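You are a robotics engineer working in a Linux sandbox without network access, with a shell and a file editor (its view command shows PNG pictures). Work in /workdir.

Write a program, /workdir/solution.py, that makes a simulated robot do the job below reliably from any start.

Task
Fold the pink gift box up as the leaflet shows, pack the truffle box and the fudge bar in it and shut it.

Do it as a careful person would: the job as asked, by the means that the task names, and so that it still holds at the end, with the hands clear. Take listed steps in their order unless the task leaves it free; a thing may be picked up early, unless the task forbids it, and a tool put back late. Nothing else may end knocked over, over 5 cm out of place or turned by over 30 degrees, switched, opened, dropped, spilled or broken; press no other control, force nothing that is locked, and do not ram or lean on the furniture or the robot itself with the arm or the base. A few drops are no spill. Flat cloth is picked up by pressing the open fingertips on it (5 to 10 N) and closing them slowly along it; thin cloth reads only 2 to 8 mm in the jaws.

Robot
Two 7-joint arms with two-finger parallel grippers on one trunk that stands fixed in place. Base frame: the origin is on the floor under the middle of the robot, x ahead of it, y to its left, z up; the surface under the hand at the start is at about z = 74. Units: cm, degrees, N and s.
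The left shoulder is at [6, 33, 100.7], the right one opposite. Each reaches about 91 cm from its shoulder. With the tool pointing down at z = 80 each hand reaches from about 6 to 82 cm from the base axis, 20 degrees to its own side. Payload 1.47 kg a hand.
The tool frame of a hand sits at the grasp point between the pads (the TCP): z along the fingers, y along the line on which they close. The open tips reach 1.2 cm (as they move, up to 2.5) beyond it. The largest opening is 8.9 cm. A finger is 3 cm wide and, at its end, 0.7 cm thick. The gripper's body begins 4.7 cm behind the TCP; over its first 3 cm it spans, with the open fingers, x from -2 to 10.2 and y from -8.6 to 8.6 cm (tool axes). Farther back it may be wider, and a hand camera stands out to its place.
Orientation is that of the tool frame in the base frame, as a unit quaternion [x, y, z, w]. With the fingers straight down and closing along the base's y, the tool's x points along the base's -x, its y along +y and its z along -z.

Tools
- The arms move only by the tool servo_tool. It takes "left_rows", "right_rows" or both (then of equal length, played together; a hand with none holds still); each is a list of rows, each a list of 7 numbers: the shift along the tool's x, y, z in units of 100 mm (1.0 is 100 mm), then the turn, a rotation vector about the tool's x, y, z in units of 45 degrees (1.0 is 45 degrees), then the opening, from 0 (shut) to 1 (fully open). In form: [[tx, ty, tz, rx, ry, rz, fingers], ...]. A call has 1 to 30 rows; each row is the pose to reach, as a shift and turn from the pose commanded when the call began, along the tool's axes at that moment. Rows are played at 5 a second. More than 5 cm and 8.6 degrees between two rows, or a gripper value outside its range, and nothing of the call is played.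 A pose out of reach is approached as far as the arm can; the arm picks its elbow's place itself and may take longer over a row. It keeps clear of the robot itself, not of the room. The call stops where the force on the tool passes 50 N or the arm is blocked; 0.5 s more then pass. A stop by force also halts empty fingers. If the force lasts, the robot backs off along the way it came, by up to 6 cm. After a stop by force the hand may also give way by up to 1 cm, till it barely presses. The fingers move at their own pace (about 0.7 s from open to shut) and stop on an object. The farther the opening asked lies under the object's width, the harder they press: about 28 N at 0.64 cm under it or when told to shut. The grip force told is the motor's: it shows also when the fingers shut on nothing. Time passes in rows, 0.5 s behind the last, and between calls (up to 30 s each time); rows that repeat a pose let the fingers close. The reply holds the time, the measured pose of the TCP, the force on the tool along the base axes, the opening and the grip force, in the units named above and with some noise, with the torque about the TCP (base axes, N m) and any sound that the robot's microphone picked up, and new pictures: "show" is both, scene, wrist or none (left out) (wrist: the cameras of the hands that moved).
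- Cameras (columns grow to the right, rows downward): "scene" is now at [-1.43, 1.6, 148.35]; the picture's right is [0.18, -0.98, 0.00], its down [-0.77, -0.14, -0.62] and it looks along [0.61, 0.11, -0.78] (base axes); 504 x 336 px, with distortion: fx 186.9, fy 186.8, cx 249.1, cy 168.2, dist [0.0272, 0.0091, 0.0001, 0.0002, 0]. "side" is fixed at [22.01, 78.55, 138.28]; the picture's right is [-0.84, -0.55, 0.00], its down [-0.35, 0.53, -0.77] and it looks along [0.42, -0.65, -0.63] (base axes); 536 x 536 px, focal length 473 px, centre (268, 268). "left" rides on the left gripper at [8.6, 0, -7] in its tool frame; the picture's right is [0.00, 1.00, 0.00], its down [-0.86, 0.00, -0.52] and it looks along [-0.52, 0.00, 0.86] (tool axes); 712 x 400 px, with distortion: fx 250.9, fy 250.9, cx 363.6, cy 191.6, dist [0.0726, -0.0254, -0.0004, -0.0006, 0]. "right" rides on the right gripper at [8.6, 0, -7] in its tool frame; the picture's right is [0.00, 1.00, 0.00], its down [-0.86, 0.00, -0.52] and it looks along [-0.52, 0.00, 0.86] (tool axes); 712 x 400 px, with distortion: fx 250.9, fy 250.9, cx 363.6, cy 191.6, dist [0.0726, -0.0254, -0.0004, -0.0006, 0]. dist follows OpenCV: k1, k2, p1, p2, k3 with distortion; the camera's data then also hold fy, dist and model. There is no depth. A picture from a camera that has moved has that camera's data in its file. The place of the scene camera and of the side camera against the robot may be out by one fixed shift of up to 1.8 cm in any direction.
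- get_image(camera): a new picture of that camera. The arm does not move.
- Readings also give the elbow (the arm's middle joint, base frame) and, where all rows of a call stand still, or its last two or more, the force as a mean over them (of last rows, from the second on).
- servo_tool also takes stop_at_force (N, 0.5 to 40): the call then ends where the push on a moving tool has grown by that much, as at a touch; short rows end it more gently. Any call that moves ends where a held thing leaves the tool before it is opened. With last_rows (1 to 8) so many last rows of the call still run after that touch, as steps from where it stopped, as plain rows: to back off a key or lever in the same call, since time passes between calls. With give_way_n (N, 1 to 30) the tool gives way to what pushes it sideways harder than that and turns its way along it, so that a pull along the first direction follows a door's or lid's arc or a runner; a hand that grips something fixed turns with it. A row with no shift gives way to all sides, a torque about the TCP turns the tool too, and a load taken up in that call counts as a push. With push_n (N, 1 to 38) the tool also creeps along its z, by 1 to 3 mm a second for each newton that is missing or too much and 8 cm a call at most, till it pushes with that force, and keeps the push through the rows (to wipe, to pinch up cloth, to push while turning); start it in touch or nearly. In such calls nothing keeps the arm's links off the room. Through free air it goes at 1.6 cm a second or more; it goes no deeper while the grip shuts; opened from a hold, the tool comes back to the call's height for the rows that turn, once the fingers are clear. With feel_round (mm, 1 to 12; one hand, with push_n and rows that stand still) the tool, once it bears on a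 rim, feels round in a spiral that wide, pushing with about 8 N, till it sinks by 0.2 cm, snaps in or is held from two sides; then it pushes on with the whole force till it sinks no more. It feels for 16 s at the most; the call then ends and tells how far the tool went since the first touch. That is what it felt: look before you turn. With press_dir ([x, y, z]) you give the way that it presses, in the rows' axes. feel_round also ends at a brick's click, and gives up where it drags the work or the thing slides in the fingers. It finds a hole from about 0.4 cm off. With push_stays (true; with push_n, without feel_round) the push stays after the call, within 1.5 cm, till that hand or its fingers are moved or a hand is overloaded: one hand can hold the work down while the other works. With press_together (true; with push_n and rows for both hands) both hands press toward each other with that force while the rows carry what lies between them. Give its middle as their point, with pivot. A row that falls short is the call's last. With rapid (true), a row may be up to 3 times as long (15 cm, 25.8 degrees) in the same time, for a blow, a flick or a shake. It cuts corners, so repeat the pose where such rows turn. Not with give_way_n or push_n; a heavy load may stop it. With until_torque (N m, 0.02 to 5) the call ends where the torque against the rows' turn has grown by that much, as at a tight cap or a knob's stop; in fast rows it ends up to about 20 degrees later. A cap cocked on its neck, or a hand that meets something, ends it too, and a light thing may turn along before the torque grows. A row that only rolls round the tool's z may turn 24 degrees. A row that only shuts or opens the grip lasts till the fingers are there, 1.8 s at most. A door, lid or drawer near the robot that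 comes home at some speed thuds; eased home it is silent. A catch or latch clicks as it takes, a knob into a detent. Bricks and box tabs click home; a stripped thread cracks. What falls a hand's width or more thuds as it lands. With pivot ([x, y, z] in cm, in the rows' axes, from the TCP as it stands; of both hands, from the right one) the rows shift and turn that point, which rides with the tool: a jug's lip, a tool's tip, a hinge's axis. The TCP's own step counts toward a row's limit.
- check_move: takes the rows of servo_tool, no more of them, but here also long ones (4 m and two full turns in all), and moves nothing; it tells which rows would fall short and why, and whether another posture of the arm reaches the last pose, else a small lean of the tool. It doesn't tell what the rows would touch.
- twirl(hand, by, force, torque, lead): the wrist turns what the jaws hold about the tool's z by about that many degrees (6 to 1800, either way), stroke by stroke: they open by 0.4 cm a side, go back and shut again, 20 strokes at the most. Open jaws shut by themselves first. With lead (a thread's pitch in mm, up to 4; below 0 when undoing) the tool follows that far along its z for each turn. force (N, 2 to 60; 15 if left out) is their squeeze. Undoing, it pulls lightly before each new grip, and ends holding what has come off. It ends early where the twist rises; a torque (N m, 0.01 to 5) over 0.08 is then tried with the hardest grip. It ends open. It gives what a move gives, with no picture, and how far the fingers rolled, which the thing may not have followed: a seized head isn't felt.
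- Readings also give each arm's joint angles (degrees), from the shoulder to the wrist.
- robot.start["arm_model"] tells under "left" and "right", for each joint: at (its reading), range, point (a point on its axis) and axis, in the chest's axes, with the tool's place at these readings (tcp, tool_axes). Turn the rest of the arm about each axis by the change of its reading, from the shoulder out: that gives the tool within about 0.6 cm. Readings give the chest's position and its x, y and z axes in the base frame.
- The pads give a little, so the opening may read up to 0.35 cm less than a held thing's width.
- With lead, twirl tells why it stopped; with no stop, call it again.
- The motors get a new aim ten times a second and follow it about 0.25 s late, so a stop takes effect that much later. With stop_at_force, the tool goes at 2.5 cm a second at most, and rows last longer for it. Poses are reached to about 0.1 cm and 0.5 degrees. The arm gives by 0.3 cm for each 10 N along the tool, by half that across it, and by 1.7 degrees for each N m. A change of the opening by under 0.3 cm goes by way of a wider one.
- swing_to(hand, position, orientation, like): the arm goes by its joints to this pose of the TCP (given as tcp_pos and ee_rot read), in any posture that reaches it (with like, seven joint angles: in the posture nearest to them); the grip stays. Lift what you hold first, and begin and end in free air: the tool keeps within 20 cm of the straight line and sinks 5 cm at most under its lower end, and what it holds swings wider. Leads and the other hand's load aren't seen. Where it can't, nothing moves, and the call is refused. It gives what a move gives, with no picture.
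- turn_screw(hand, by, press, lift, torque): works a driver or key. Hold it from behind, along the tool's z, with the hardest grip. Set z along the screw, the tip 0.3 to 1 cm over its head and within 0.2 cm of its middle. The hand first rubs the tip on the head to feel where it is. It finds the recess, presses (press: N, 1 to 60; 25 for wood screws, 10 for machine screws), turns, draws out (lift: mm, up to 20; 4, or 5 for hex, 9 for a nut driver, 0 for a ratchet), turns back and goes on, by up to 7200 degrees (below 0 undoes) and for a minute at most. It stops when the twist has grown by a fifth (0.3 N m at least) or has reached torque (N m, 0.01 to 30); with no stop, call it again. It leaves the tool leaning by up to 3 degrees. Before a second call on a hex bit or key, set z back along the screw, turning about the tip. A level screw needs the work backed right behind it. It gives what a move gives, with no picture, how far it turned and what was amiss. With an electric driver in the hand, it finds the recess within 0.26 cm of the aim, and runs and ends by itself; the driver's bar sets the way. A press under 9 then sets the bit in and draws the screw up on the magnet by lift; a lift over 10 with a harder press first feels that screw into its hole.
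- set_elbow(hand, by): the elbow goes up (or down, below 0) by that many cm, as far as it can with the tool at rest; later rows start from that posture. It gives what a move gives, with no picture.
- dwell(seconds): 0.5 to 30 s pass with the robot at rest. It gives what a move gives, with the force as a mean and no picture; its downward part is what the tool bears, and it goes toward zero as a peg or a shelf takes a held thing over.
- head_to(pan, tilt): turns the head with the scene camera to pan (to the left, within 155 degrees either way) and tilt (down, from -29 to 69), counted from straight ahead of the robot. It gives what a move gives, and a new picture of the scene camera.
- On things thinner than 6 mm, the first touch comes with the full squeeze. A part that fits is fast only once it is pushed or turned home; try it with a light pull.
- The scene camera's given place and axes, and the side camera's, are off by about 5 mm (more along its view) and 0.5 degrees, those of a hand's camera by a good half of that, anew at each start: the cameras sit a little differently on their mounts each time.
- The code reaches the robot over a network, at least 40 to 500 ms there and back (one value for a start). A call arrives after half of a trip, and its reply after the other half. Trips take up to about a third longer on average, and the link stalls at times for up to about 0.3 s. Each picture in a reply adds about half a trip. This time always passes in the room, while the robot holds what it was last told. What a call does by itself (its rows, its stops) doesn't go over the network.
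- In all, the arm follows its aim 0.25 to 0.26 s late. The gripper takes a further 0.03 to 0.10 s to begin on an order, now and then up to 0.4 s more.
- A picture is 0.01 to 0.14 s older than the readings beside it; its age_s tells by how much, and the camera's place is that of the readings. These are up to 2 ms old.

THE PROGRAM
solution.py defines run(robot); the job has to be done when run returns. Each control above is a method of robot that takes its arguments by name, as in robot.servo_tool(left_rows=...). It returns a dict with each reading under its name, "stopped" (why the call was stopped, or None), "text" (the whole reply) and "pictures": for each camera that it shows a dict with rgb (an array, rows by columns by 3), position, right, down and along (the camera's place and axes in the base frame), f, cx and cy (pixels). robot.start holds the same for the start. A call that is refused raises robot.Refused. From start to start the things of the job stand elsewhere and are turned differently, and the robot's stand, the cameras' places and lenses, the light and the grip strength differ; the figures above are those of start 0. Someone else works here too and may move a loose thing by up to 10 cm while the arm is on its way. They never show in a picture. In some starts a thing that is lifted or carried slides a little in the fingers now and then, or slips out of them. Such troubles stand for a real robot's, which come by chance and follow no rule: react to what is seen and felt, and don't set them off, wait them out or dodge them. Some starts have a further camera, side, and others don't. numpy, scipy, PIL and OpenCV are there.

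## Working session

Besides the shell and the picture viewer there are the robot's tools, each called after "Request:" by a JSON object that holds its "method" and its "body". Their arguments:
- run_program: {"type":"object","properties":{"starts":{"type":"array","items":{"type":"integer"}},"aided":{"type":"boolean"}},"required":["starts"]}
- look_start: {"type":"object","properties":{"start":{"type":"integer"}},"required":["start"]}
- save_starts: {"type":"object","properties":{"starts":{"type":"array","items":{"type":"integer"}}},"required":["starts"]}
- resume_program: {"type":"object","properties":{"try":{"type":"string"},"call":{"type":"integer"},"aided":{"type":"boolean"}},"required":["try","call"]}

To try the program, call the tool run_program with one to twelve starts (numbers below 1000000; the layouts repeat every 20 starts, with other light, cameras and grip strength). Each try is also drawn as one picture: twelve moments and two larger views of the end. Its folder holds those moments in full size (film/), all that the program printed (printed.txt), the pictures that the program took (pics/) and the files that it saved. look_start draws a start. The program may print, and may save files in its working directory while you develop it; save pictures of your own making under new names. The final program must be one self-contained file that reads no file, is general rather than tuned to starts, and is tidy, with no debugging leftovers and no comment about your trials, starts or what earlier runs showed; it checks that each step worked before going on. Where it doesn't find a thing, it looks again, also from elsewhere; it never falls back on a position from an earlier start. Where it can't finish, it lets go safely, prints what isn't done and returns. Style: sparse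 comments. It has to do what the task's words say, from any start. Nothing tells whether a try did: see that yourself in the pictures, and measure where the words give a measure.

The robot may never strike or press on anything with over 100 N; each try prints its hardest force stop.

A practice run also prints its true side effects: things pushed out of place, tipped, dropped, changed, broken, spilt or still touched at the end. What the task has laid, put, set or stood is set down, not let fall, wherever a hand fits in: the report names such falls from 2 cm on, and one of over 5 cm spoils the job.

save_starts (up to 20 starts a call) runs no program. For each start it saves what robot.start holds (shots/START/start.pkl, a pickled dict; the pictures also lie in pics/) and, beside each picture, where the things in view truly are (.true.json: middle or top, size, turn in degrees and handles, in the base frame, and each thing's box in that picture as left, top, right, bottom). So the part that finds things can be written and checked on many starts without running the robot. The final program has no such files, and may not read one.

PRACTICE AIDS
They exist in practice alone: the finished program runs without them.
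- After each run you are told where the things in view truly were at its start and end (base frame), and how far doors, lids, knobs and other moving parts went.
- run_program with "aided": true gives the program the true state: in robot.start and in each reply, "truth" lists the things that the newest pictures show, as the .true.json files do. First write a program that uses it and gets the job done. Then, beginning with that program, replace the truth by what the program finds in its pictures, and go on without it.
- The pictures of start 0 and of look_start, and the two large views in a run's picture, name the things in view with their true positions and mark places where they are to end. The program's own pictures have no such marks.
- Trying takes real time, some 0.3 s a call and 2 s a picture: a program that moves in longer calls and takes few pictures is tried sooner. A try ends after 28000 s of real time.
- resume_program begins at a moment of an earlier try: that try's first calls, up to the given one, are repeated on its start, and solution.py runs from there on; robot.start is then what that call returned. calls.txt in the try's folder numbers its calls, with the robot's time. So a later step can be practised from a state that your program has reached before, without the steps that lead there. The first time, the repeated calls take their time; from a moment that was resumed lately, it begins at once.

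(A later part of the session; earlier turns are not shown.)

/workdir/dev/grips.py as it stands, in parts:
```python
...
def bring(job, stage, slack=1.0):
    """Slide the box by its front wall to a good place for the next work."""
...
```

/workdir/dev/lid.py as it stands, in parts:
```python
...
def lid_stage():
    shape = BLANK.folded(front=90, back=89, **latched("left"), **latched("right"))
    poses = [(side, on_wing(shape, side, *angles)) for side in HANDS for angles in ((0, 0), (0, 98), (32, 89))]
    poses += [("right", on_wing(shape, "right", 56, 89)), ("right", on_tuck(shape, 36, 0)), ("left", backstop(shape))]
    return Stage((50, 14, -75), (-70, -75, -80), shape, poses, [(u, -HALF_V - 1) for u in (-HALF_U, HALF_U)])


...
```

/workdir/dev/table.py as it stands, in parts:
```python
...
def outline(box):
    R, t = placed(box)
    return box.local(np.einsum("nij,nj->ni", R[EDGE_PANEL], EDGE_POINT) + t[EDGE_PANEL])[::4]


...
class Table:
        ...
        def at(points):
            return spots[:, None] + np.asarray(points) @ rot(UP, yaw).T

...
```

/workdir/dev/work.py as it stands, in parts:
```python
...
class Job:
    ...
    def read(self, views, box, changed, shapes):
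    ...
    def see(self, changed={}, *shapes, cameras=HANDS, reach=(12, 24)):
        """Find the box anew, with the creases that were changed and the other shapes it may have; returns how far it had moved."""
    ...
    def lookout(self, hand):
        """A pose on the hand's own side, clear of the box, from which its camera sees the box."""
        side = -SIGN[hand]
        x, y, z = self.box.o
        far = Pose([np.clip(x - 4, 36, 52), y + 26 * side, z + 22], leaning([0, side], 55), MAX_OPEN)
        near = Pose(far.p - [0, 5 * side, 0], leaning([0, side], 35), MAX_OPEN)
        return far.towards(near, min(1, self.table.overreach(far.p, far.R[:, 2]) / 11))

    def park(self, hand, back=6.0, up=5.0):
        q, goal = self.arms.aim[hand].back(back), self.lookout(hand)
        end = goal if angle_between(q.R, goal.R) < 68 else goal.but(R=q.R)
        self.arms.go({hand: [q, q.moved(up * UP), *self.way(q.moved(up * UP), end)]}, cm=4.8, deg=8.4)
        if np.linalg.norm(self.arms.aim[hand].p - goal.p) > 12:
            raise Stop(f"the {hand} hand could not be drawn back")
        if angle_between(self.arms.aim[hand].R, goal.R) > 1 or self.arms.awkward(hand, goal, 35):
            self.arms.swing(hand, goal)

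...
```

```bash
cd /workdir/dev; cat walls.py
```

```text
SCOOP_OPEN = 4.5
BLANK = Box(0, 0, 0, 0)
RIM = flat(np.concatenate([np.linspace(a, b, 5) for *_, shape in PANELS.values() for a, b in zip(shape, np.roll(shape, 1, 0))]))
DRAG_PAIRS = [((-14, 0), (14, 0)), ((-13.5, 9.6), (13.5, -9.6)), ((-13.5, -9.6), (13.5, 9.6)), ((0, 28.5), (0, -9.5)),
              ((-12.3, 20.5), (13.5, -9.6)), ((12.3, 20.5), (-13.5, -9.6))]


def standing(u, v, R):
    """Closed fingers with their lowest edge on the flat card at (u, v)."""
    return finger_at([u, v, CARD], R, x=-PAD_HALF)


def ramp(crease, deg, length, pitch, depth, over=0.0, roll=0.0, yaw=0.0, finger=0, gap=SCOOP_OPEN):
    """The fingers' narrow side against a flap's free edge, reaching past it by depth."""
    R = leaning(crease.out, 0)
    y = R[:, 1]
    R = rot(np.cross(UP, crease.out), pitch) @ rot(np.cross(crease.out, y), yaw) @ rot(np.cross(y, UP), roll) @ R
    side = finger * (gap / 2 + PAD_THICK)
    edge = crease.at(deg, length - over) - crease.along(deg + 90) * CARD / 2
    return finger_at(edge + side * y, R, gap, x=PAD_HALF, y=side, up=depth)


def scoop(crease, length, top, lift=1.1, over=0.5, gap=SCOOP_OPEN):
    """One finger lifts the edge by friction, the other gets below it and takes it up like a ramp."""
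    def deg(height):
        return np.degrees(np.arcsin(height / length))

    clear = 0.04
    roll = np.degrees(np.arcsin((lift - clear) / (gap + 2 * PAD_THICK)))
    path = [ramp(crease, 0, length, -1.5, -clear, o, -1.5, 4, 1, gap) for o in (-1.0, -0.3, 0, over / 2, over)]
    path += [ramp(crease, deg(s * (lift - clear)), length, -1.5, -clear, over, s * (roll + 1.5) - 1.5, 4, 1, gap) for s in (0.35, 0.7, 1)]
    path += [ramp(crease, deg(lift - clear), length, 0, -clear, over, roll, 0, 1, gap)]
    path += [ramp(crease, deg(lift), length, 0, lift - clear, over, roll, -4, -1, gap)]
    for s in (0.2, 0.4, 0.6, 0.8, 1):
        path.append(ramp(crease, deg(lift + 2.2 * s), length, 35 * s, lift - clear, over * (1 - 0.4 * s), roll * (1 - s), -4, -1, gap))
    for a in steps(deg(lift + 2.2), 55, min(6.0, 100 / length))[1:]:
        s = (a - deg(lift + 2.2)) / (55 - deg(lift + 2.2))
        path.append(ramp(crease, a, length, 35, lift - clear + 0.6 * s, 0.6 * over * (1 - s), 0, -4 * (1 - s), -1, gap))
    R = leaning(crease.out, 35)
    for a in steps(55, top, min(8.0, 140 / length))[1:]:
        path.append(finger_at(crease.at(a, length - lift - 0.5) - crease.along(a + 90) * CARD / 2, R, gap, x=PAD_HALF))
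    return path


def front_scoop():
    crease = BLANK.crease("front")
    return scoop(crease, WALL, 75), [ramp(crease, a, WALL, 35, depth) for a, depth in ((55, 1.5), (42, 1.5), (32, 1.0), (32, -1.5))]


def front_path():
    """The front wall pushed far over, since it springs half way back."""
    crease = BLANK.crease("front")
    path = [ramp(crease, a, WALL, 35, depth) for a, depth in ((30, -1), (30, 1), (40, 1.3), (50, 1.3))]
    for a in steps(60, 171):
        point = crease.at(a, np.interp(a, [60, 100, 180], [5.0, 5.6, 4.4])) - crease.along(a + 90) * CARD / 2
        path.append(finger_at(point, leaning([0, -1], np.interp(a, [60, 110], [35, 3])), SCOOP_OPEN, x=PAD_HALF))
    return path, path[:5:-2] + [path[6].moved([0, -4, 3])]


def back_path(now):
    """From below the edge of the raised lid, the back wall pushed far over."""
    crease, length, angles = BLANK.crease("back", (-3.5, HALF_V)), TUCK_END - HALF_V, steps(64, 141, 5)
    under = [(now - 8, -1), (now - 8, 1.6)] + [(a, 2.2) for a in steps(now - 4, 55, 5)]
    over = [pushing(crease, a, np.interp(a, [64, 90, 125], [21, 15, 10]), leaning([0, 1], np.interp(a, [64, 80, 110], [35, 40, 30])), SCOOP_OPEN)
            for a in angles]
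    return [ramp(crease, a, length, 35, depth) for a, depth in under] + over, over[-2::-2] + [over[0].moved([0, 6, 0])]


BACK_HOLD = standing(2, HALF_V + 1.8, leaning([0, 1], 55))
FLAP_HOLD = standing(-21, 1, leaning([-0.3, -1], 35))
TIP_GRIP = Grip("right", "front", -4, 22, "left")


def tipped(deg):
    """The hand on the front wall, with the base tipped up about the back wall's crease."""
    q, o, R = TIP_GRIP.pose(BLANK.folded(front=88 - 0.85 * deg)), BLANK.crease("back").o, rot([-1, 0, 0], deg)
    return Pose(o + R @ (q.p - o), R @ q.R, 0)


def back_stage():
    poses = [("right", tipped(0)), ("right", tipped(54)), ("right", FLAP_HOLD), ("left", BACK_HOLD), ("left", back_path(24)[0][0])]
    return Stage((51, 14, 0), (0, -10, -20), BLANK.folded(front=80), poses, [(-21, 1)])


def front_stage(job):
    later = job.table.best_place(back_stage(), job.box)[0]
    poses = [("right", front_scoop()[0][0]), ("right", front_path()[0][-1]), ("left", standing(-4.5, 4, leaning([0, 1], 45)))]
    return Stage((*later.o[:2], later.yaw), (0, -10, -20, -30), BLANK, poses, [(-12, -13), (-12, 13)])


def drag_lean(chain, hand, tips):
    """The hand leans to its own side, and toward the robot where its fingertips are far off."""
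    far = np.linalg.norm((tips - chain.shoulder)[:, :2], axis=1).max()
    return leaning([-min(np.interp(far, [50, 64, 75], [0, 0.6, 2]), np.interp(tips[:, 0].min(), [32, 45, 55], [0, 0.6, 2])), -0.8 * SIGN[hand]], 28)


def plan_drag(job, goal):
    """The pair of panels and the way that bring the flat blank nearest to its goal in one stroke."""
    box, table, best = job.box, job.table, (np.inf, None, None)
    need = wrapped(goal.yaw - box.yaw)
    need += np.clip(0.6 * need, -15, 15)
    for pair in DRAG_PAIRS + [p[::-1] for p in DRAG_PAIRS]:
        d = box.R @ flat(np.subtract(*pair), 0)
        line = np.degrees(np.arctan2(d[1], d[0]))
        if not 35 <= line <= 145:
            continue
        for share, dx, dy, bulge in product((1, 0.6), (0, -4, 3), (0, 6, 12), (0, 6, 12)):
            turn = share * np.clip(need, 33 - line, 147 - line)
            end, way = goal.at(MIDDLE) + [dx, dy, 0], []
            for k in np.linspace(0, 1, 13):
                centre = box.at(MIDDLE) * (1 - k) + end * k + np.array([dx / 2, bulge, 0]) * np.sin(np.pi * k)
                way.append(Box(*(centre - rot(UP, box.yaw + k * turn) @ MIDDLE), box.yaw + k * turn))
            room = table.room(np.array([b.at(RIM) for b in way]))
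            cost = abs(need - turn) / 4 + np.hypot(dx, dy) / (1 + abs(need) / 60) + 0.1 * bulge + 10 * max(0, min(2.5, room[0]) - room.min())
            for hand, point in zip(HANDS, pair):
                tips = np.array([b.at(flat(point)) for b in way])
                along = drag_lean(job.arms.chain[hand], hand, tips)[:, 2]
                cost += 30 * max(0, table.edge + 3 - tips[:, 0].min()) + 2 * table.strain(hand, tips + 10 * UP, along).max()
            best = min(best, (cost, pair, way), key=lambda c: c[0])
    return best[1:]


def drag(job, pair, way):
    arms = job.arms
    lean = {h: drag_lean(arms.chain[h], h, np.array([b.at(flat(p)) for b in way])) for h, p in zip(HANDS, pair)}

    def poses(box, z=0.0):
        return {h: finger_at(box.at(flat(p, CARD + z)), lean[h], x=-PAD_HALF) for h, p in zip(HANDS, pair)}

    above = poses(way[0], 8)
    if not arms.go(above, cm=4.8, deg=8.4) or any(arms.awkward(h, above[h], 60) for h in HANDS):
        for h in sorted(HANDS, key=lambda h: SIGN[h] * (above[h].p - arms.aim[h].p)[1]):
            arms.swing(h, above[h])
    arms.must({h: [poses(way[0], z)[h] for z in (1.5, 0.5, 0, 0)] for h in HANDS})
    job.press(HANDS, 7.0)
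    sunk = {h: arms.aim[h].p - q.p for h, q in poses(way[0]).items()}
    arms.go({h: [poses(b)[h].moved(sunk[h]) for b in way + way[-1:] * 2] for h in HANDS}, cm=1.5)
    job.box = way[8]
    arms.must({h: [arms.aim[h].moved(z * UP - sunk[h]) for z in (0, 0.5, 6)] for h in HANDS})
    arms.go({h: [arms.aim[h].moved(8 * UP)] * 2 for h in HANDS})
    job.see(cameras=["left", "scene"], reach=(12, 45))


def place_blank(job):
    stage = front_stage(job)
    for _ in range(9):
        goal, worse = job.table.best_place(stage, job.box)
        pair, way = plan_drag(job, goal) if worse > 1.5 else (None, None)
        if pair is None:
            break
        drag(job, pair, way)
    if worse > 8:
        raise Stop("the blank could not be slid to where the hands can work on it")


def scoop_front(job):
    path, back, hold = *front_scoop(), standing(0, 0.5, leaning(job.box.R[1], 40))
    job.prepare("right", path + back + sum(front_path(), []))
    job.approach(lambda box: {"left": hold, "right": path[0]})
    with job.holding_down("left", hold):
        job.see()
        job.move("right", [path[0].moved(UP)])
        job.move("right", path + path[-1:] * 3)
        job.move("right", back, cm=2)


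def raise_front(job):
    path, back = front_path()
    if job.box["front"] < 22:
        place_blank(job)
        job.park_both()
        scoop_front(job)
    else:
        job.approach(lambda box: {"left": standing(-4.5, 4, leaning(box.R[1], 45)), "right": path[0]})
    with job.holding_down("left", standing(-4.5, 4, leaning(job.box.R[1], 45))):
        job.see({"front": 33})
        if job.box["front"] < 22:
            raise Stop("the front wall stayed flat")
        job.move("right", path + path[-1:] * 3)
        job.move("right", back)
    job.park_both()
    job.see({"front": 82, "left front ear": -32, "right front ear": -32})


def break_back(job):
    """Lifting the lid could bend the lid's own crease, so the base is tipped up against the back wall held down."""
    rest, off = job.box["front"], tipped(0).but(w=4.5)
    away, (path, back) = [off] * 3 + [off.moved([0, -1, 7])], back_path(26)
    job.prepare("right", [tipped(a) for a in (0, 54, 0)] + away + [FLAP_HOLD.back(6).moved(5 * UP), FLAP_HOLD])
    job.prepare("left", [BACK_HOLD, BACK_HOLD.moved(8 * UP), path[0].moved(6 * UP), *path, *back])
    TIP_GRIP.take(job, front=88)
    job.hover("left", BACK_HOLD)
    with job.holding_down("left", BACK_HOLD, 17):
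        job.move("right", [tipped(a) for a in np.r_[steps(0, 54, 4), 54, 54, steps(54, 27, 6)]])
    job.move("left", [BACK_HOLD.moved([0, 6, 8]), path[0].moved(6 * UP)])
    job.move("right", [tipped(a) for a in np.r_[steps(27, 0, 5), 0]] + away)
    job.box = job.box.folded(front=rest)
    job.hover("right", FLAP_HOLD)


def raise_back(job):
    bring(job, back_stage())
    if job.box["back"] < 17:
        break_back(job)
    else:
        job.approach(lambda box: {"right": FLAP_HOLD, "left": back_path(box["back"])[0][0]}, 0, 7)
    with job.holding_down("right", FLAP_HOLD, 16):
        job.see({"back": 26})
        if job.box["back"] < 17:
            raise Stop("the back wall stayed flat")
        path, back = back_path(job.box["back"])
        job.move("left", path + path[-1:] * 3)
        job.move("left", back)
    job.park_both()
    job.box = job.box.folded(lid=0)
    job.see({"back": 66})
```

```bash
cd /workdir/dev; cat sides.py lid.py
```

```text
def ear_path(box, side, end):
    s, back = SIGN[side], end == "back"
    crease = box.crease(f"{side} {end} ear", (s * EAR_U, HALF_V + 4.2 if back else -HALF_V - 3.7))
    path = []
    for a in steps(-24 if back else -80, 140 if back else 168, 12):
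        swing = np.radians(np.interp(a, [40, 130], [0, 40]) if back else 0)
        lean, roll = (42, np.interp(a, [20, 70], [-28 * s, 0])) if back else (np.interp(a, [-50, 20], [0, 22]), 0)
        path.append(pushing(crease, a, 4.4, leaning([s * np.cos(swing), -np.sin(swing)], lean, roll)))
    return path


def rolled(box, side, outer, inner):
    """The side wall with its outer part at one angle and its inner part pointing at another."""
    top = min((inner - outer) / 2, 90)
    return box.folded(**{side + " outer": outer, side + " top": top, side + " inner": inner - outer - top})


def one_finger(point, normal, R, w, finger):
    """Pose in which one finger of the open hand touches a plane at a point, pressing along its normal."""
    outline = (PAD_HALF, 0, 0), (PAD_HALF, PAD_THICK, 0), (1.1, 1.35, -1.0)
    corners = np.array([(-x, finger * (w / 2 + y), z) for x, y, z in outline]) @ R.T
    lead = corners @ normal
    weight = np.exp((lead - lead.max()) / 0.15)
    contact = weight @ corners / weight.sum()
    return finger_at(np.asarray(point, float) - contact - normal * (lead.max() - contact @ normal), R, w)


def nutcracker(point, normal, R, back, back_normal, most):
    """One finger presses at a point while the other reaches to the plane behind it."""
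    finger = 1 if R[:, 1] @ back_normal > 0 else -1
    w = most
    for _ in range(2):
        pose = one_finger(point, normal, R, w, finger)
        tip = pose.p + R @ [0, -finger * w / 2, reach(w)]
        w = float(np.clip(w + (tip - back) @ back_normal / max(finger * R[:, 1] @ back_normal, 0.2), 0, most))
    return one_finger(point, normal, R, w, finger)


def bend(box, side):
    return max(0.0, box[side + " top"] + box[side + " inner"])


def rise(box, side, u=SIDE_END):
    """The angle at which a point of the side flap stands, seen from the flap's foot."""
    R, t = box.placing(side + " inner")
    p = R @ flat([SIGN[side] * u, 0]) + t
    return np.degrees(np.arctan2(p[2] - CARD / 2, SIGN[side] * p[0] - HALF_U))


def flap_shapes(side):
    return [{side + " outer": outer, side + " top": 0.45 * bent, side + " inner": 0.55 * bent}
            for outer, bent in product(steps(0, 90, 7.5), (0, 15, 30, 45, 60, 80, 100, 120))]


def lift_path(box, side, top=98):
    """From below a side flap that stands off the table, up to upright."""
    crease, length, aside = box.crease(side + " outer"), SIDE_END - HALF_U, np.array([SIGN[side], 0, 0])
    path = [ramp(crease, a, length, 35, d, gap=0) for a, d in ((14, -1.5), (14, 1.4), (22, 1.7), (30, 2), (38, 2.2), (46, 2.3))]
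    path += [pushing(crease, a, 10.6, leaning(crease.out, 35)) for a in steps(55, top + rise(box, side, 21.4) - box[side + " outer"])]
    return [path[0].moved(aside + UP)] + path


def roll_path(box, side):
    """The top and the inner wall rolled over the ears, with the other finger backing the outer wall."""
    s, wall = SIGN[side], box.crease(side + " outer")
    # Leaning far toward its own shoulder, the left hand would have a straight wrist.
    lean, v = (21, -2.4) if side == "left" else (35, -1.6)

    def turned(deg):
        return rot([0, s, 0], np.interp(deg, [180, 215], [20, 0])) @ leaning([0, -1], lean)

    def contact(deg):
        hinge = rolled(box, side, 92, deg).crease(side + " inner", (s * 17.8, v)).o
        r, normal = np.interp(deg, [110, 140, 215, 240, 270], [3.7, 4.3, 4.6, 4.5, 3.5]), wall.along(deg + 90)
        return hinge + r * wall.along(deg) - normal * CARD / 2, normal

    first = 105 + min(bend(box, side), 40)
    point, normal = contact(first)
    a, b = Pose(point, leaning(wall.out, 35), 0), Pose(point, turned(first), 0)
    turning, rolling = [touching(point, normal, a.towards(b, k).R) for k in np.linspace(0, 1, 9)], []
    for deg in np.r_[np.linspace(first, 180, 8)[1:], steps(180, 270, 7)[1:]]:
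        back = wall.at(90, 3) + np.interp(deg, [140, 190], [1.5, -0.15]) * wall.out
        rolling.append(nutcracker(*contact(deg), turned(deg), back, -wall.out, np.interp(deg, [first, max(150, first + 20)], [0, 7])))
    return turning, rolling


def side_scoop(side):
    crease, length = BLANK.crease(side + " outer"), TAB_END - HALF_U
    path = scoop(crease, length, 97, lift=1.3, over=0.45, gap=6.0)
    return path, path[-2:-6:-1] + [ramp(crease, a, length, 35, depth, gap=6.0) for a, depth in ((55, 1.5), (42, 1.5), (36, 1), (36, -2))]


def side_stage():
    shape = BLANK.folded(front=88, back=62)
    poses = [("left", LID_GRIP.pose(shape).back(7.5))]
    for side in HANDS:
        poses += [(side, q) for q in (side_scoop(side)[0][0], ear_path(shape, side, "back")[0], roll_path(shape, side)[1][-1])]
    return Stage((53, 16, -90), (-90,), shape, poses, [(0, -HALF_V - 1)])


def fold_ears(job):
    bring(job, side_stage())
    for side in ("right", "left"):
        ends = [end for end in ("back", "front") if job.box[f"{side} {end} ear"] < 60]
        if not ends:
            continue
        grip = FRONT_GRIP[OTHER[side]]
        grip.take(job, front=88)
        for end in ends:
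            path = ear_path(job.box, side, end)
            back = path[-2:-9 if end == "back" else -10:-1]
            job.prepare(side, path + back)
            job.hover(side, path[0], 8, 2)
            job.move(side, path + path[-1:] * 3, cm=2.5)
            job.move(side, back, cm=3)
            job.park(side, 7, 3)
            job.see({f"{side} {end} ear": 72 if end == "back" else 87}, cameras=[side])
        grip.leave(job)


def raise_sides(job):
    bring(job, side_stage(), 4)
    for side in HANDS:
        if job.box[side + " outer"] > 30:
            continue
        grip, (path, back) = FRONT_GRIP[OTHER[side]], side_scoop(side)
        if rise(job.box, side) > 14:
            path = lift_path(job.box, side)
            back = path[:0:-1]
        grip.take(job, front=80)
        job.hover(side, path[0], 0, 6)
        job.see()
        job.move(side, [path[0].moved(UP)])
        job.move(side, path + path[-1:] * 3)
        job.move(side, back, cm=3)
        job.park(side, 3, 3)
        job.see({side + " outer": 45}, flap_shapes(side), cameras=[side])
        grip.set(job, front=91)
        grip.leave(job)
        job.box = job.box.folded(front=84)


def latched(side):
    return {side + " outer": 90, side + " top": 80, side + " inner": 99, side + " front ear": 90, side + " back ear": 90}


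def latch(job, side, pose):
    """Squeeze the double wall flat and stroke it downward until its tabs click into their slots."""
    arms, before = job.arms, job.arms.clicks
    for k in range(10):
        gap, q = max(arms.width(side) - 0.3, 1.0) if k else 2.2, pose.moved(-0.2 * min(k, 2) * UP)
        job.move(side, [q.but(w=gap)] * 3 + [q.but(w=0)] * 3)
        if arms.width(side) > 1.15:
            continue
        rest, level = arms.aim[side].but(w=0.45), arms.pose(side).p[2]
        loaded = rest.moved(-job.give(side) @ (17 * UP))
        arms.must({side: [rest] * 3})
        for stroke in (0.9, 1.3, 1.7, 2.1):
            arms.must({side: [loaded.moved(-stroke * UP)] * 3}, cm=0.5)
            if arms.clicks >= before + 2 or level - arms.pose(side).p[2] > 1.1 or arms.force(side)[2] > 30:
                break
        arms.must({side: [arms.aim[side].but(w=1.4)] * 3})
        if arms.clicks > before:
            break
    job.move(side, [pose.but(w=3.5)] * 2 + [pose.but(w=3.5).back(4)])
    return arms.clicks > before


def roll_side(job, side):
    first = OTHER[side] + " inner" not in job.settled
    grip = LID_GRIP if first else FRONT_GRIP[OTHER[side]]
    if bend(job.box, side) > 45:
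        raise Stop(f"the {side} wall has sprung out and curled")
    grip.take(job, **({"back": 68} if first else {"front": 84}))
    path = lift_path(job.box, side)
    whole = path + sum(roll_path(job.box, side), [])
    job.prepare(side, whole + [whole[-1].moved(-2 * UP), whole[-1].back(4)])
    job.hover(side, path[0], 0, 6)
    job.move(side, path + path[-1:] * 2, cm=2.5)
    if first:
        grip.set(job, back=91, lid=job.box["lid"] + 2)
    turning, rolling = roll_path(job.box, side)
    job.move(side, turning + turning[-1:] * 2, cm=2.5)
    job.box = job.box.folded(**{side + " top": job.box[side + " top"] + 6, side + " inner": job.box[side + " inner"] + 5,
                                side + " front ear": 90, side + " back ear": 90})
    job.see({side + " outer": 90})
    if job.box[side + " outer"] < 75:
        raise Stop(f"the {side} wall did not come up")
    for part in (rolling[:9], rolling[9:15], rolling[15:-3]):
        if not job.arms.go({side: [job.box.pose(q) for q in part + part[-1:] * 2]}, cm=2.5):
            nearest = np.argmin([np.linalg.norm(q.p - job.here(side).p) for q in part])
            job.move(side, part[nearest:] + part[-1:] * 2, cm=1.5, deg=4)
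        if np.linalg.norm(job.arms.force(side)) > 28:
            raise Stop(f"the {side} inner wall jammed")
    if latch(job, side, rolling[-1].moved(-0.7 * UP)):
        job.settled.update(latched(side))
    job.park(side, 5, 2)
    grip.leave(job)
    job.box = job.box.folded(lid=0, back=84, **latched(side))


TUCKING = [(51, 46, 3.6, 28), (53, 60, 3.6, 28), (55, 72, 3.6, 28), (56, 82, 3.6, 28), (57, 92, 3.6, 28), (58, 102, 3.6, 28),
           (60, 110, 3.6, 28), (64, 112, 3.6, 28), (69, 109, 3.4, 26), (74, 104, 2.4, 17), (79, 99, 1.4, 8)]
LID_SHAPES = [{"lid": lid, "tuck": tuck} for lid, tuck in product(steps(0, 82.5, 7.5), (0, 25, 50, 70))] + [{"lid": 90, "tuck": 89}]


def on_wing(box, side, lid, wing, w=0.0):
    """Fingers astride a wing's upper edge."""
    box = box.folded(lid=lid, back=np.interp(lid, [0, 15], [box["back"], 89]))
    crease = box.crease(side + " wing", (SIGN[side] * LID_U, LID_V + 8.7))
    out, up, tilt = crease.along(wing), box.crease("lid").along(lid), np.radians(17)
    return finger_at(crease.o + 3.1 * out, frame(-up * np.cos(tilt) - out * np.sin(tilt), x=-out)).but(w=w)


def on_tuck(box, lid, tuck, w=0.0):
    """Fingers astride the tuck flap's right end."""
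    crease = box.folded(lid=lid).crease("tuck", (6.0, TUCK_V))
    return finger_at(crease.at(tuck, 3.8), frame([-1, 0, 0], x=-crease.along(tuck))).but(w=w)


def beside(side, w):
    return Pose([22 * SIGN[side], -1, 17], rot([0, SIGN[side], 0], 10) @ leaning([0, -1], 5), w)


def off_wing(q, side):
    """Out from below the lid to beside the box."""
    q = q.but(w=2.4)
    clear = q.back(3.2)
    return [q, q, clear, Pose(clear.p + [7.5 * SIGN[side], 0, 1], rot([1, 0, 0], -10) @ q.R, 2.4), beside(side, 2.4)]


def backstop(box):
    """Open fingers behind the top of the back wall."""
    R = rot([0, 1, 0], -35) @ leaning([0, -1], -14)
    return finger_at(box.crease("back").at(box["back"], 4.5) + [0, CARD / 2, 0], R, 3.6, x=-PAD_HALF)


def steering(box, lid, tuck, r, lean, w=5.0):
    """The front fingertip on the tuck flap, the rear one over the lid."""
    crease = box.folded(lid=lid).crease("tuck")
    R, normal = rot([1, 0, 0], lean) @ frame(-UP, x=[-1, 0, 0]), crease.along(tuck + 90)
    sunk = max(0.0, -PAD_THICK * R[:, 1] @ normal)
    return finger_at(crease.at(tuck, r) - normal * (CARD / 2 + sunk), R, w, y=-w / 2)


def lid_stage():
    shape = BLANK.folded(front=90, back=89, **latched("left"), **latched("right"))
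    poses = [(side, on_wing(shape, side, *angles)) for side in HANDS for angles in ((0, 0), (0, 98), (32, 89))]
    poses += [("right", on_wing(shape, "right", 56, 89)), ("right", on_tuck(shape, 36, 0)), ("left", backstop(shape))]
    return Stage((50, 14, -75), (-70, -75, -80), shape, poses, [(u, -HALF_V - 1) for u in (-HALF_U, HALF_U)])


def wing_path(box, side):
    wing = box[side + " wing"]
    way = [(box["lid"] * s, wing) for s in (1, 0.75, 0.5, 0.25)] + [(0, a) for a in np.linspace(wing, 98, 14)]
    way += [(5, 98), (10, 98), (15, 98), (20, 98), (25, 96), (29, 92), (32, 89), (32, 89)]
    way += [(a, 89) for a in np.r_[steps(32, 56, 5), 56, 56, steps(56, 37, 5)] if side == "right"]
    return [on_wing(box, side, *angles) for angles in way]


def fold_wings(job):
    """Both wings folded in, and the lid lowered until the side walls hold them."""
    bring(job, lid_stage())
    for h in HANDS:
        path = wing_path(job.box, h)
        job.prepare(h, path + off_wing(path[-1], h))
    first = job.approach(lambda box: {h: wing_path(box, h)[0].but(w=3) for h in HANDS}, 5, 0)
    job.move_both({h: [q.back(5), q, q] + [q.but(w=0)] * 3 for h, q in first.items()}, cm=2)
    if not all(0.1 < job.arms.width(h) < 0.8 for h in HANDS):
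        raise Stop("a wing was not caught")
    left, right = (wing_path(job.box, h) for h in HANDS)
    job.move_both({"left": left, "right": right[:len(left)]})
    job.move("left", off_wing(left[-1], "left"))
    job.move("right", right[len(left):] + off_wing(right[-1], "right"))
    job.park_both()
    job.box = job.box.folded(back=90)
    job.see({"lid": 32, "left wing": 84, "right wing": 84})


@contextmanager
def backed(job):
    """The left hand keeps the box from sliding away; the right one waits beside it."""
    for _ in range(3):
        stop = backstop(job.box)
        job.move_both({"left": [stop.moved([-19, 3, 8]), stop.moved([-3, 3, 4]), stop.moved([0, 2, 0])], "right": [job.here("right")]})
        if job.see() < 1.5:
            break
        job.move("left", job.here("left").moved([-12, 3, 8]))
    stop = backstop(job.box)
    job.move_both({"left": [stop.moved([0, 1, 0]), stop, stop], "right": [beside("right", 4.0)]})
    yield job.box
    job.move("left", [stop.moved(d) for d in ([0, 1.5, 0], [0, 3, 8], [-19, 3, 10])])
    job.park_both()


def bend_tuck(job):
    """The tuck flap bent well over, and the lid lowered by it."""
    with backed(job) as box:
        lid, q = box["lid"], on_tuck(box, box["lid"], box["tuck"], 4.0)
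        if lid + box["tuck"] > 140:
            raise Stop("the tuck flap is too low to be taken")
        job.move("right", [q.back(9), q.back(4), q, q] + [q.but(w=0)] * 3)
        if not 0.1 < job.arms.width("right") < 0.8:
            raise Stop("the tuck flap was not caught")
        way = [(a, box["tuck"]) for a in steps(lid, 37, 5)] + [(37, a) for a in np.r_[steps(box["tuck"], 95), 95, 95]]
        way += list(np.linspace(way[-1], (68, 52), 8)) + [(a, 50) for a in np.r_[68, steps(68, 52, 4)]]
        q = on_tuck(box, *way[-1], 2.0)
        job.move("right", [on_tuck(box, *angles) for angles in way] + [q, q, q.back(8), beside("right", 7)])
    job.see({"lid": 50, "tuck": 48}, LID_SHAPES)


def shut_lid(job):
    """Steer the tuck flap in behind the front wall, then press the lid home."""
    with backed(job) as box:
        path = [steering(box, *row) for row in TUCKING]
        job.move("right", [path[0].moved(d) for d in ([18, 0, 6], [0, 0, 4], [0, 0, 1.5])] + path[:1] * 2, cm=3.5)
        job.move("right", path + path[-1:] * 2, cm=0.7)
        q = path[-1].but(w=7)
        job.move("right", [q.moved(-q.R[:, 1] * np.sign(q.R[1, 1]))] * 3 + [q.moved([0, -1, 1]), q.moved([0, -2, 6])]
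                 + [q.but(w=0).moved([0, dv, 6]) for dv in (-2, -1)])
        for start, end in ((66, 92), (92, 95), (95, 97), (97, 99)):
            path = [pushing(box.crease("lid"), a, 10.0, rot([1, 0, 0], 12) @ frame(-UP, x=[-1, 0, 0])) for a in steps(start, end, 3)]
            job.move("right", path + path[-1:] * 3)
            if job.arms.force("right")[2] > 7:
                break
        job.move("right", [path[-1].moved(z * UP) for z in (0.3, 0.6, 1, 2, 4, 8)] + [path[-1].moved([18, -2, 10])])
    job.box = job.box.folded(tuck=89)
    job.see({"lid": 90}, LID_SHAPES)


def wings_caught(box):
    return box["lid"] > 19 and min(box["left wing"], box["right wing"]) > 72


def is_shut(box):
    """From outside, a lid that lies between the walls cannot be told more closely."""
    return box["lid"] > 80 and box["tuck"] > 75


def close_up(job):
    if not wings_caught(job.box):
        fold_wings(job)
        if not wings_caught(job.box):
            raise Stop("the wings sprang out")
    if not (38 < job.box["tuck"] and 44 < job.box["lid"] < 58):
        bend_tuck(job)
        if job.box["tuck"] < 38:
            raise Stop("the tuck flap did not stay bent")
    shut_lid(job)
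```

```bash
cd /workdir/dev; cat x2.py lg; wc -l dry.py aid.py
```

```text
FIELDS = ("mounts", "casts", "settled", "packed")
STATES = []


def keep(job, k):
    s = {f: pickle.loads(pickle.dumps(getattr(job, f))) for f in FIELDS}
    s.update(step=k, call=job.robot.calls, t=job.arms.last["t"], tcp=job.arms.last["right_tcp_pos"], clicks=job.arms.clicks,
             box=(*job.box.o, job.box.yaw, dict(job.box.angles)), aim={h: (q.p, q.R, q.w) for h, q in job.arms.aim.items()},
             table={a: b for a, b in vars(job.table).items() if a != "chains"} if not STATES else STATES[0]["table"],
             model={a: job.robot.start[a] for a in ("arm_model", "chest position", "chest axes")})
    STATES.append(s)
    pickle.dump(STATES, open("states.pkl", "wb"))


def restore(robot):
    near = []
    for f in sorted(glob.glob("/workdir/runs/*/states.pkl"))[::-1]:
        near += [(abs(s["t"] - robot.start["t"]) + np.linalg.norm(np.subtract(s["tcp"], robot.start["right_tcp_pos"])), s) for s in pickle.load(open(f, "rb"))]
        if near and min(n[0] for n in near) < 0.05:
            break
    err, s = min(near, key=lambda n: n[0])
    spy = Spy(robot, s["call"])
    spy.start = {**spy.start, **s["model"]}
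    job = Job(spy)
    for f in FIELDS:
        setattr(job, f, s[f])
    job.box, job.arms.clicks, job.arms.aim = Box(*s["box"]), s["clicks"], {h: Pose(*q) for h, q in s["aim"].items()}
    job.table = Table.__new__(Table)
    vars(job.table).update(s["table"], chains=job.arms.chain)
    log("resumed at", s["call"], "step", s["step"], "mismatch %.2f" % err)
    return job, s["step"]


def print(*a):
    log("  >>", *a)


_find = find_sweet


def find_sweet(job, hand, name, near, reach_cm):
    found, T = _find(job, hand, name, near, reach_cm), job.robot.T
    if found and name in T:
        e = (found[0] + 0.9 * UP - T[name]["centre"]) @ rot(UP, T[name]["yaw"])
        log("  %s [%d] at" % (name, job.robot.calls), np.round(job.box.local(found[0]), 1), "err", np.round(e, 1), "%.0f tilt %s" % (wrapped(2 * (found[1] - T[name]["yaw"])) / 2, T[name].get("tilt")))
    else:
        log("  %s [%d]" % (name, job.robot.calls), found, T.get(name, {}).get("centre"))
    return found


def marked(f):
    def g(job, *a, **k):
        if job.table:
            keep(job, job.step)
        log(" -", f.__name__, "@%d" % job.robot.calls, "(%.0f,%.0f,%.0f)" % (*job.box.o[:2], job.box.yaw))
        return f(job, *a, **k)
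    return g


bend_tuck, shut_lid = marked(bend_tuck), marked(shut_lid)


_latch = latch


def latch(job, side, pose):
    n = job.robot.calls
    ok = _latch(job, side, pose)
    log("  latch", ok, job.robot.widths[side][n - job.robot.calls:])
    return ok


def begin(robot):
    return restore(robot) if robot.start["t"] > 0 else (Job(Spy(robot)), 0)


def run(robot):
    job, first = begin(robot)
    t0 = time.time()
    for k, step in list(enumerate(STEPS))[first:UNTIL]:
        job.step = k
        if job.table:
            keep(job, k)
            log("#%d" % k, step.words, "@%d t=%.0f real=%.0f" % (job.robot.calls, job.robot.t, time.time() - t0), {a: round(b) for a, b in job.robot.real.items()}, "(%.0f,%.0f,%.0f)" % (*job.box.o[:2], job.box.yaw))
        if not attempt(job, step):
            return log("FAILED", step.words, job.robot.calls)
    keep(job, k + 1)
    log("DONE @%d t=%.0f real=%.0f cpu=%.0f" % (job.robot.calls, job.robot.t, time.time() - t0, time.process_time()))


TRIES = 2
#!/bin/bash
cd /workdir/runs; n=${1:-1}; for d in $(ls -d */ | tail -$n); do echo "== $d"; sed -E 's/ e\[[^]]*\] a[0-9.]+//g' ${d}log.txt | cut -c1-${2:-220}; done
  143 dry.py
  137 aid.py
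  280 total
```

```bash
cd /workdir/dev; python3 - <<'E'
import re
s=open('work.py').read()
s=s.replace('''        q, goal = self.arms.aim[hand].back(back), self.lookout(hand)
        end =''','''        q, goal = self.arms.aim[hand], self.lookout(hand)
        if np.linalg.norm(self.box.at(outline(self.box)) - q.p, axis=1).min() > 12:
            back = up = 0.0
        q = q.back(back)
        end =''')
open('work.py','w').write(s)
s=open('pack.py').read()
s=s.replace('''    job.see()
    found, hand = look_for''','''    job.see()
    if not job.packed:
        bring(job, lid_stage())
    found, hand = look_for''')
open('pack.py','w').write(s)
E
cat dry.py
```

```text
"""kinematic dry run of the whole program; python3 dry.py [starts] [-v]"""
from tools import *
import traceback, time
from clear import load, hand_parts, clearance
from mimic import follow
from scipy.spatial import cKDTree
ns=load('base.py','kin.py','motion.py','geom.py','eyes.py','table.py','work.py','grips.py','walls.py','sides.py','pack.py','lid.py','main.py'); globals().update(ns)
np.set_printoptions(precision=1,suppress=True,linewidth=200)
PLUMB=("call","play","go","must","move","move_both","view","<listcomp>","<module>","run","attempt","servo_tool","swing_to","note","where","check","dry","travel","swing","holding_down","__enter__","__exit__","_run","main")
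def where(): return '<'.join(x.name for x in traceback.extract_stack()[::-1] if x.name not in PLUMB)[:34]
HP={}; PREP=Arms.prepare
def hand_pts(pose):
    k=round(pose.w)
    if k not in HP: HP[k]=np.concatenate(list(hand_parts(min(k,8.9)).values()))[::3]
    return pose.p+HP[k]@pose.R.T
class Fake:
    class Refused(Exception): pass
    def __init__(s,n):
        s.start=start(n); s.T=truth(n); s.ch={h:Chain(s.start,h) for h in HANDS}; s.t=0; s.n=0; s.out=[]; s.log=[]
        s.q={h:np.radians(s.start[h+'_joint angles']) for h in HANDS}
        s.aim={h:Pose(*s.ch[h].forward(s.q[h])[:2],8.9) for h in HANDS}; s.holds={h:0.3 for h in HANDS}
        s.start={**s.start,**s.reply()}
    def reply(s,text='',stopped=None):
        r=dict(text=text,stopped=stopped,t=s.t)
        for h in HANDS:
            p,R,_,_=s.ch[h].forward(s.q[h])
            r.update({h+'_tcp_pos':p,h+'_ee_rot':Rot.from_matrix(R).as_quat(),h+'_gripper_width':max(s.aim[h].w,s.holds[h]),h+'_wrist_force':[0,0,0],h+'_joint angles':np.degrees(s.q[h])})
        return r
    def note(s,text): s.out.append('%d %s: %s'%(s.n,where(),text))
    def links(s,h,q):
        p,R,_,P=s.ch[h].forward(q); w=p-24.7*R[:,2]
        return np.concatenate([np.linspace(P[3],w,7),np.linspace(w,p-17*R[:,2],3)]),Pose(p,R,s.aim[h].w)
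    def check(s,Q,free=False):
        n=max(len(v) for v in Q.values()); near=(99,); low={}; job=s.job
        for i in list(range(0,n,2))+[n-1]:
            L={h:s.links(h,Q[h][min(i,len(Q[h])-1)] if h in Q else s.q[h]) for h in HANDS}
            H={h:hand_pts(L[h][1]) for h in HANDS}
            d=[np.linalg.norm(L['left'][0][:,None]-L['right'][0],axis=-1).min()-12]
            if np.linalg.norm(L['left'][1].p-L['right'][1].p)<45: d+=[cKDTree(H['left']).query(H['right'])[0].min()]
            d+=[np.linalg.norm(L[h][0][:,None]-H[OTHER[h]][::4],axis=-1).min()-6 for h in HANDS]
            near=min(near,(min(d),int(np.argmin(d))))
            for h in Q:
                A=L[h][0]; body=np.maximum(np.abs(A[6:]-[6,0,100.7])-[0,33,0],0)
                low[h,'body']=min(low.get((h,'body'),99),np.linalg.norm(body,axis=1).min()-18)
                P=s.ch[h].forward(Q[h][min(i,len(Q[h])-1)])[3]; low[h,'WALL']=min(low.get((h,'WALL'),99),s.wall-6.5-max(P[3:5,1].max(),A[6,1]-0.8))
                for name,t in s.T.items():
                    if name.startswith('pink') or 'size' not in t: continue
                    if name in SWEETS and ('pack' in where() or name in job.packed): continue
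                    loc=(H[h]-t['centre'])@rot(UP,t.get('yaw',0))
                    low[h,name]=min(low.get((h,name),99),np.linalg.norm(np.maximum(np.abs(loc)-np.array(t['size'])/2,0),axis=1).min()+(1.5 if 'pack' in where() else 0))
                if free and job.box is not None and np.linalg.norm(L[h][1].p-job.box.at(MIDDLE))<45 and (free==2 or i>=n//3):
                    q=L[h][1]; c=clearance(ns,job.box,Pose(job.box.local(q.p),job.box.R.T@q.R,q.w)); k=min(c,key=c.get)
                    if c[k]<(2.5 if free==2 else 0.7): low[h,'/'.join(k)]=min(low.get((h,'/'.join(k)),99),c[k]-(1 if free==2 else 0))
        if near[0]<1.2: s.note('ARMS %.1f (%d)'%near)
        bad=['%s:%s %.1f'%(k[0][0],k[1],v) for k,v in low.items() if v<1.5]
        if bad: s.note('NEAR '+', '.join(bad[:3]))
    def servo_tool(s,**k):
        s.n+=1; Q={}; text=''; w=where(); free=w.startswith(('park','hover','look_for','survey','pick_up'))
        for h in HANDS:
            rows=k.get(h+'_rows')
            if not rows: continue
            assert len(rows)<=30
            a=s.aim[h]; P=[Pose(a.p+a.R@np.array(r[:3])*10,a.R@Rot.from_rotvec(np.radians(45)*np.array(r[3:6])).as_matrix(),r[6]*8.9) for r in rows]
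            Q[h],M=follow(s.ch[h],s.q[h],P,sub=2); D=np.degrees(np.vstack([s.q[h],Q[h]])); step=np.abs(np.diff(D,axis=0)); o=[]
            if M.max()>0.4: o.append('miss %.1f/%.1f'%(M.max(),M[-1]))
            if step.max()>(50 if free else 25): o.append('step j%d %d'%(step.max(0).argmax()+1,step.max()))
            lim=np.minimum(np.degrees(s.ch[h].hi)-D[1:],D[1:]-np.degrees(s.ch[h].lo)).min(0)
            if lim.min()<(1 if free else 5): o.append('limit j%d'%(lim.argmin()+1))
            sig=min(np.linalg.svd(s.ch[h].forward(q)[2]*np.array([1,1,1,20,20,20])[:,None],compute_uv=False)[-1] for q in Q[h][::-2])
            if not free and sig<1.5: o.append('sig %.1f'%sig)
            if o: s.note(h[0]+' '+' '.join(o)+' '+str(np.round(D[-1]).astype(int).tolist()))
            s.log.append((s.n,w,h,D))
            s.aim[h]=P[-1]
            if M[-1]>1.0: text+=h+' hand out of reach'; s.aim[h]=Pose(*s.ch[h].forward(Q[h][-1])[:2],P[-1].w)
        s.check(Q,free and not w.startswith('pick_up')); s.t+=0.2*len(next(iter(Q.values())))+0.8
        for h in Q: s.q[h]=Q[h][-1]
        return s.reply(text)
    def swing_to(s,hand,position,orientation,like=None):
        s.n+=1; h=hand; goal=Pose(position,Rot.from_quat(orientation).as_matrix(),s.aim[h].w); ch=s.ch[h]
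        q0=np.radians(like) if like is not None else ch.posture(goal)[0]
        q,m=follow(ch,q0,[goal]*3); q=q[-1]
        Q=np.linspace(s.q[h],q,14); P=np.array([ch.forward(x)[0] for x in Q]); a,b=P[0],P[-1]
        k=np.clip((P-a)@(b-a)/max((b-a)@(b-a),1e-6),0,1); off=np.linalg.norm(P-a-k[:,None]*(b-a),axis=1).max(); sink=min(a[2],b[2])-P[:,2].min()
        s.log.append((s.n,'SWING '+where(),h,np.degrees(Q)))
        if m[-1]>0.5: s.note('swing refused %s miss %.1f'%(h,m[-1])); raise s.Refused('no')
        if off>24: s.note('swing wide %s off %.0f sink %.0f'%(h,off,sink))
        s.check({h:Q},2) if sink<6 else None; s.q[h]=q; s.aim[h]=goal; s.t+=3
        return s.reply()
def dry(n,verbose=False):
    r=Fake(n); job=r.job=Job(r); T=r.T
    V=[View(k,p,np.zeros(6)) for k,p in r.start['pictures'].items() if k!='side']
    blank=find_box(V,Box(0,0,74,0))
    for v in V: v.set_cast(colour_cast([v],blank))
    table=Table(V,blank,job.arms.chain)
    f=glob.glob('/workdir/runs/039_start%d/survey.pkl'%n)
    if f and n not in (1,3,6):
        d=pickle.load(open(f[0],'rb')); table.free=d['free']; table.edge=d['edge']; table.low,table.high=(distances(table.free|(GRID[...,0]<table.edge+k)) for k in (3,48))
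    r.wall=table.wall
    class J:
        def __init__(s,*a): pass
        def trusts(s,b,*a): return True
    saved=dict(ns)
    def see(job,changed={},*shapes,**k):
        job.box=job.box.folded(**changed); r.t+=1
        if 'lid' in changed and changed['lid']==90: job.box=job.box.folded(tuck=89)
        return 0
    Job.see=see; Job.view=lambda job,name:V[0]
    Job.press=lambda job,hands,force:setattr(r,'t',r.t+4)
    def drag(job,pair,way):
        saved['drag'](job,pair,way); turn=wrapped(way[-1].yaw-way[0].yaw); yaw=way[-1].yaw-np.clip(0.375*turn,-15,15)
        job.box=Box(*(way[-1].at(MIDDLE)-rot(UP,yaw)@MIDDLE),yaw); r.out.append('   drag -> (%.0f,%.0f,%.0f)'%(*job.box.o[:2],yaw))
    def latch(job,side,pose):
        job.move(side,[pose.but(w=0)]*3+[pose.moved(-UP)]+[pose.but(w=3.5)]*2+[pose.but(w=3.5).back(4)]); return True
    inside={}
    def find_sweet(job,hand,name,near,reach):
        if name in inside: return inside[name]
        if reach==3: return near,0
        return np.array(T[name]['centre'])-0.9*UP,T[name]['yaw']
    def touch_down(job,hand,pose):
        q=pose.moved(1.2*UP) if 'pick_up' in where() else pose
        job.arms.go({hand:q}); r.holds[hand]=4.4 if 'pick_up' in where() else 0.3
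        return q
    def put_in(job,name,hand,taken,foot,u):
        saved['put_in'](job,name,hand,taken,foot,u); inside[name]=(job.box.at([u,0.3,CARD]),job.box.yaw+90); r.out.append('   %s by %s'%(name,hand))
    def prepare(arms,h,path,after=()):
        counts=[len(arms.densify({h:part},4.8,8.4)[h]) for part in (path[:1],path)]; rate=partial(arms.chain[h].roughness,poses=arms.densify({h:[*path,*after]},4.8,8.4)[h],work=range(*counts))
        a=rate(np.radians(arms.joints(h))); PREP(arms,h,path,after); b=rate(np.radians(arms.joints(h)))
        if a!=b or b>15: r.out.append(('   ' if b<30 else '')+'prepare %s %s %.1f -> %.1f %s'%(where()[8:],h,a,b,np.round(arms.joints(h)).astype(int).tolist()))
    Arms.prepare=prepare
    ns.update(drag=drag,latch=latch,find_sweet=find_sweet,touch_down=touch_down,put_in=put_in,Judge=J,find_box=lambda *a:blank,fit=lambda v,b,*a:b,colour_cast=lambda *a:np.zeros(2),Table=lambda *a:table,print=lambda *a:r.out.append('>> '+' '.join(a)),TRIES=1)
    places=[]
    try:
        for k,step in enumerate(STEPS[:int(os.environ.get('N',99))]):
            ok=ns['attempt'](job,step); places.append('%d(%.0f,%.0f,%.0f)'%(k,*job.box.o[:2],job.box.yaw))
            if not ok: break
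    finally: ns.update(saved)
    places=[b for a,b in zip(['']+places,places) if a[1:]!=b[1:]]
    print('== %d edge %.0f wall %.0f t=%.0f calls %d'%(n,table.edge,table.wall,r.t,r.n),*places)
    for l in r.out:
        if verbose or not l.startswith('   '): print('  ',l)
    pickle.dump(r.log,open('/tmp/dry%d.pkl'%n,'wb'))
if __name__=='__main__':
    for n in [int(a) for a in sys.argv[1:] if a.isdigit()] or range(20): dry(n,'-v' in sys.argv)
```

```bash
cd /workdir/dev; (OMP_NUM_THREADS=1 python3 dry.py 9 17 > /tmp/d1.txt 2>&1 &  OMP_NUM_THREADS=1 python3 dry.py 13 3 > /tmp/d2.txt 2>&1; wait); cut -c1-170 /tmp/d1.txt /tmp/d2.txt; ./mk
```

```text
== 9 edge 33 wall 84 t=632 calls 225 0(57,33,-53) 1(51,22,-13) 2(56,15,0) 3(43,32,-90) 7(53,18,-80)
   67 fold_ears: r sig 0.8 [65, 44, -2, 95, 87, -8, -76]
   80 fold_ears: l limit j7 [-25, 8, -2, 144, 72, 43, -139]
   105 raise_sides: NEAR r:marble slab 1.0
   106 raise_sides: NEAR r:marble slab 0.9
   121 roll_side: r sig 1.3 [120, 53, -64, 112, 58, 17, 35]
   125 latch<roll_side: NEAR r:body 0.8
   126 park<roll_side: NEAR r:body -0.3
== 17 edge 23 wall 79 t=615 calls 220 0(51,15,9) 1(50,14,-0) 3(44,23,-90) 7(51,13,-75)
   38 hover<break_back<raise_back: NEAR r:body 0.8
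   39 raise_back: NEAR r:body 0.6
   43 raise_back: NEAR r:body 0.9
   44 park<park_both<raise_back: NEAR r:body 0.4
   71 fold_ears: l limit j7 [-5, 6, -5, 148, 87, 36, -138]
   82 set<take<raise_sides: r sig 1.5 [41, 29, 24, 118, 92, -1, -126]
   112 roll_side: r sig 1.4 [89, 32, -32, 101, 157, -21, -88]
   117 park<roll_side: NEAR r:body 0.7
== 13 edge 20 wall 78 t=617 calls 220 0(45,22,-9) 2(50,14,-0) 3(43,25,-90) 7(51,13,-75)
   44 hover<break_back<raise_back: NEAR r:body 0.8
   45 raise_back: NEAR r:body 0.6
   49 raise_back: NEAR r:body 0.9
   50 park<park_both<raise_back: NEAR r:body 0.4
   88 set<take<raise_sides: r sig 1.0 [39, 32, 30, 116, 84, -6, -120]
   102 raise_sides: NEAR r:marble slab 1.3
   103 raise_sides: NEAR r:marble slab 1.1
   118 roll_side: r sig 1.3 [88, 34, -28, 98, 151, -23, -81]
   122 latch<roll_side: NEAR r:body 0.8
   123 park<roll_side: NEAR r:body -0.3
== 3 edge 33 wall 78 t=610 calls 216 0(55,8,-75) 1(56,14,0) 3(50,14,-90) 7(51,13,-75)
   109 roll_side: r sig 1.2 [77, 24, -32, 111, 166, -13, -110]
```

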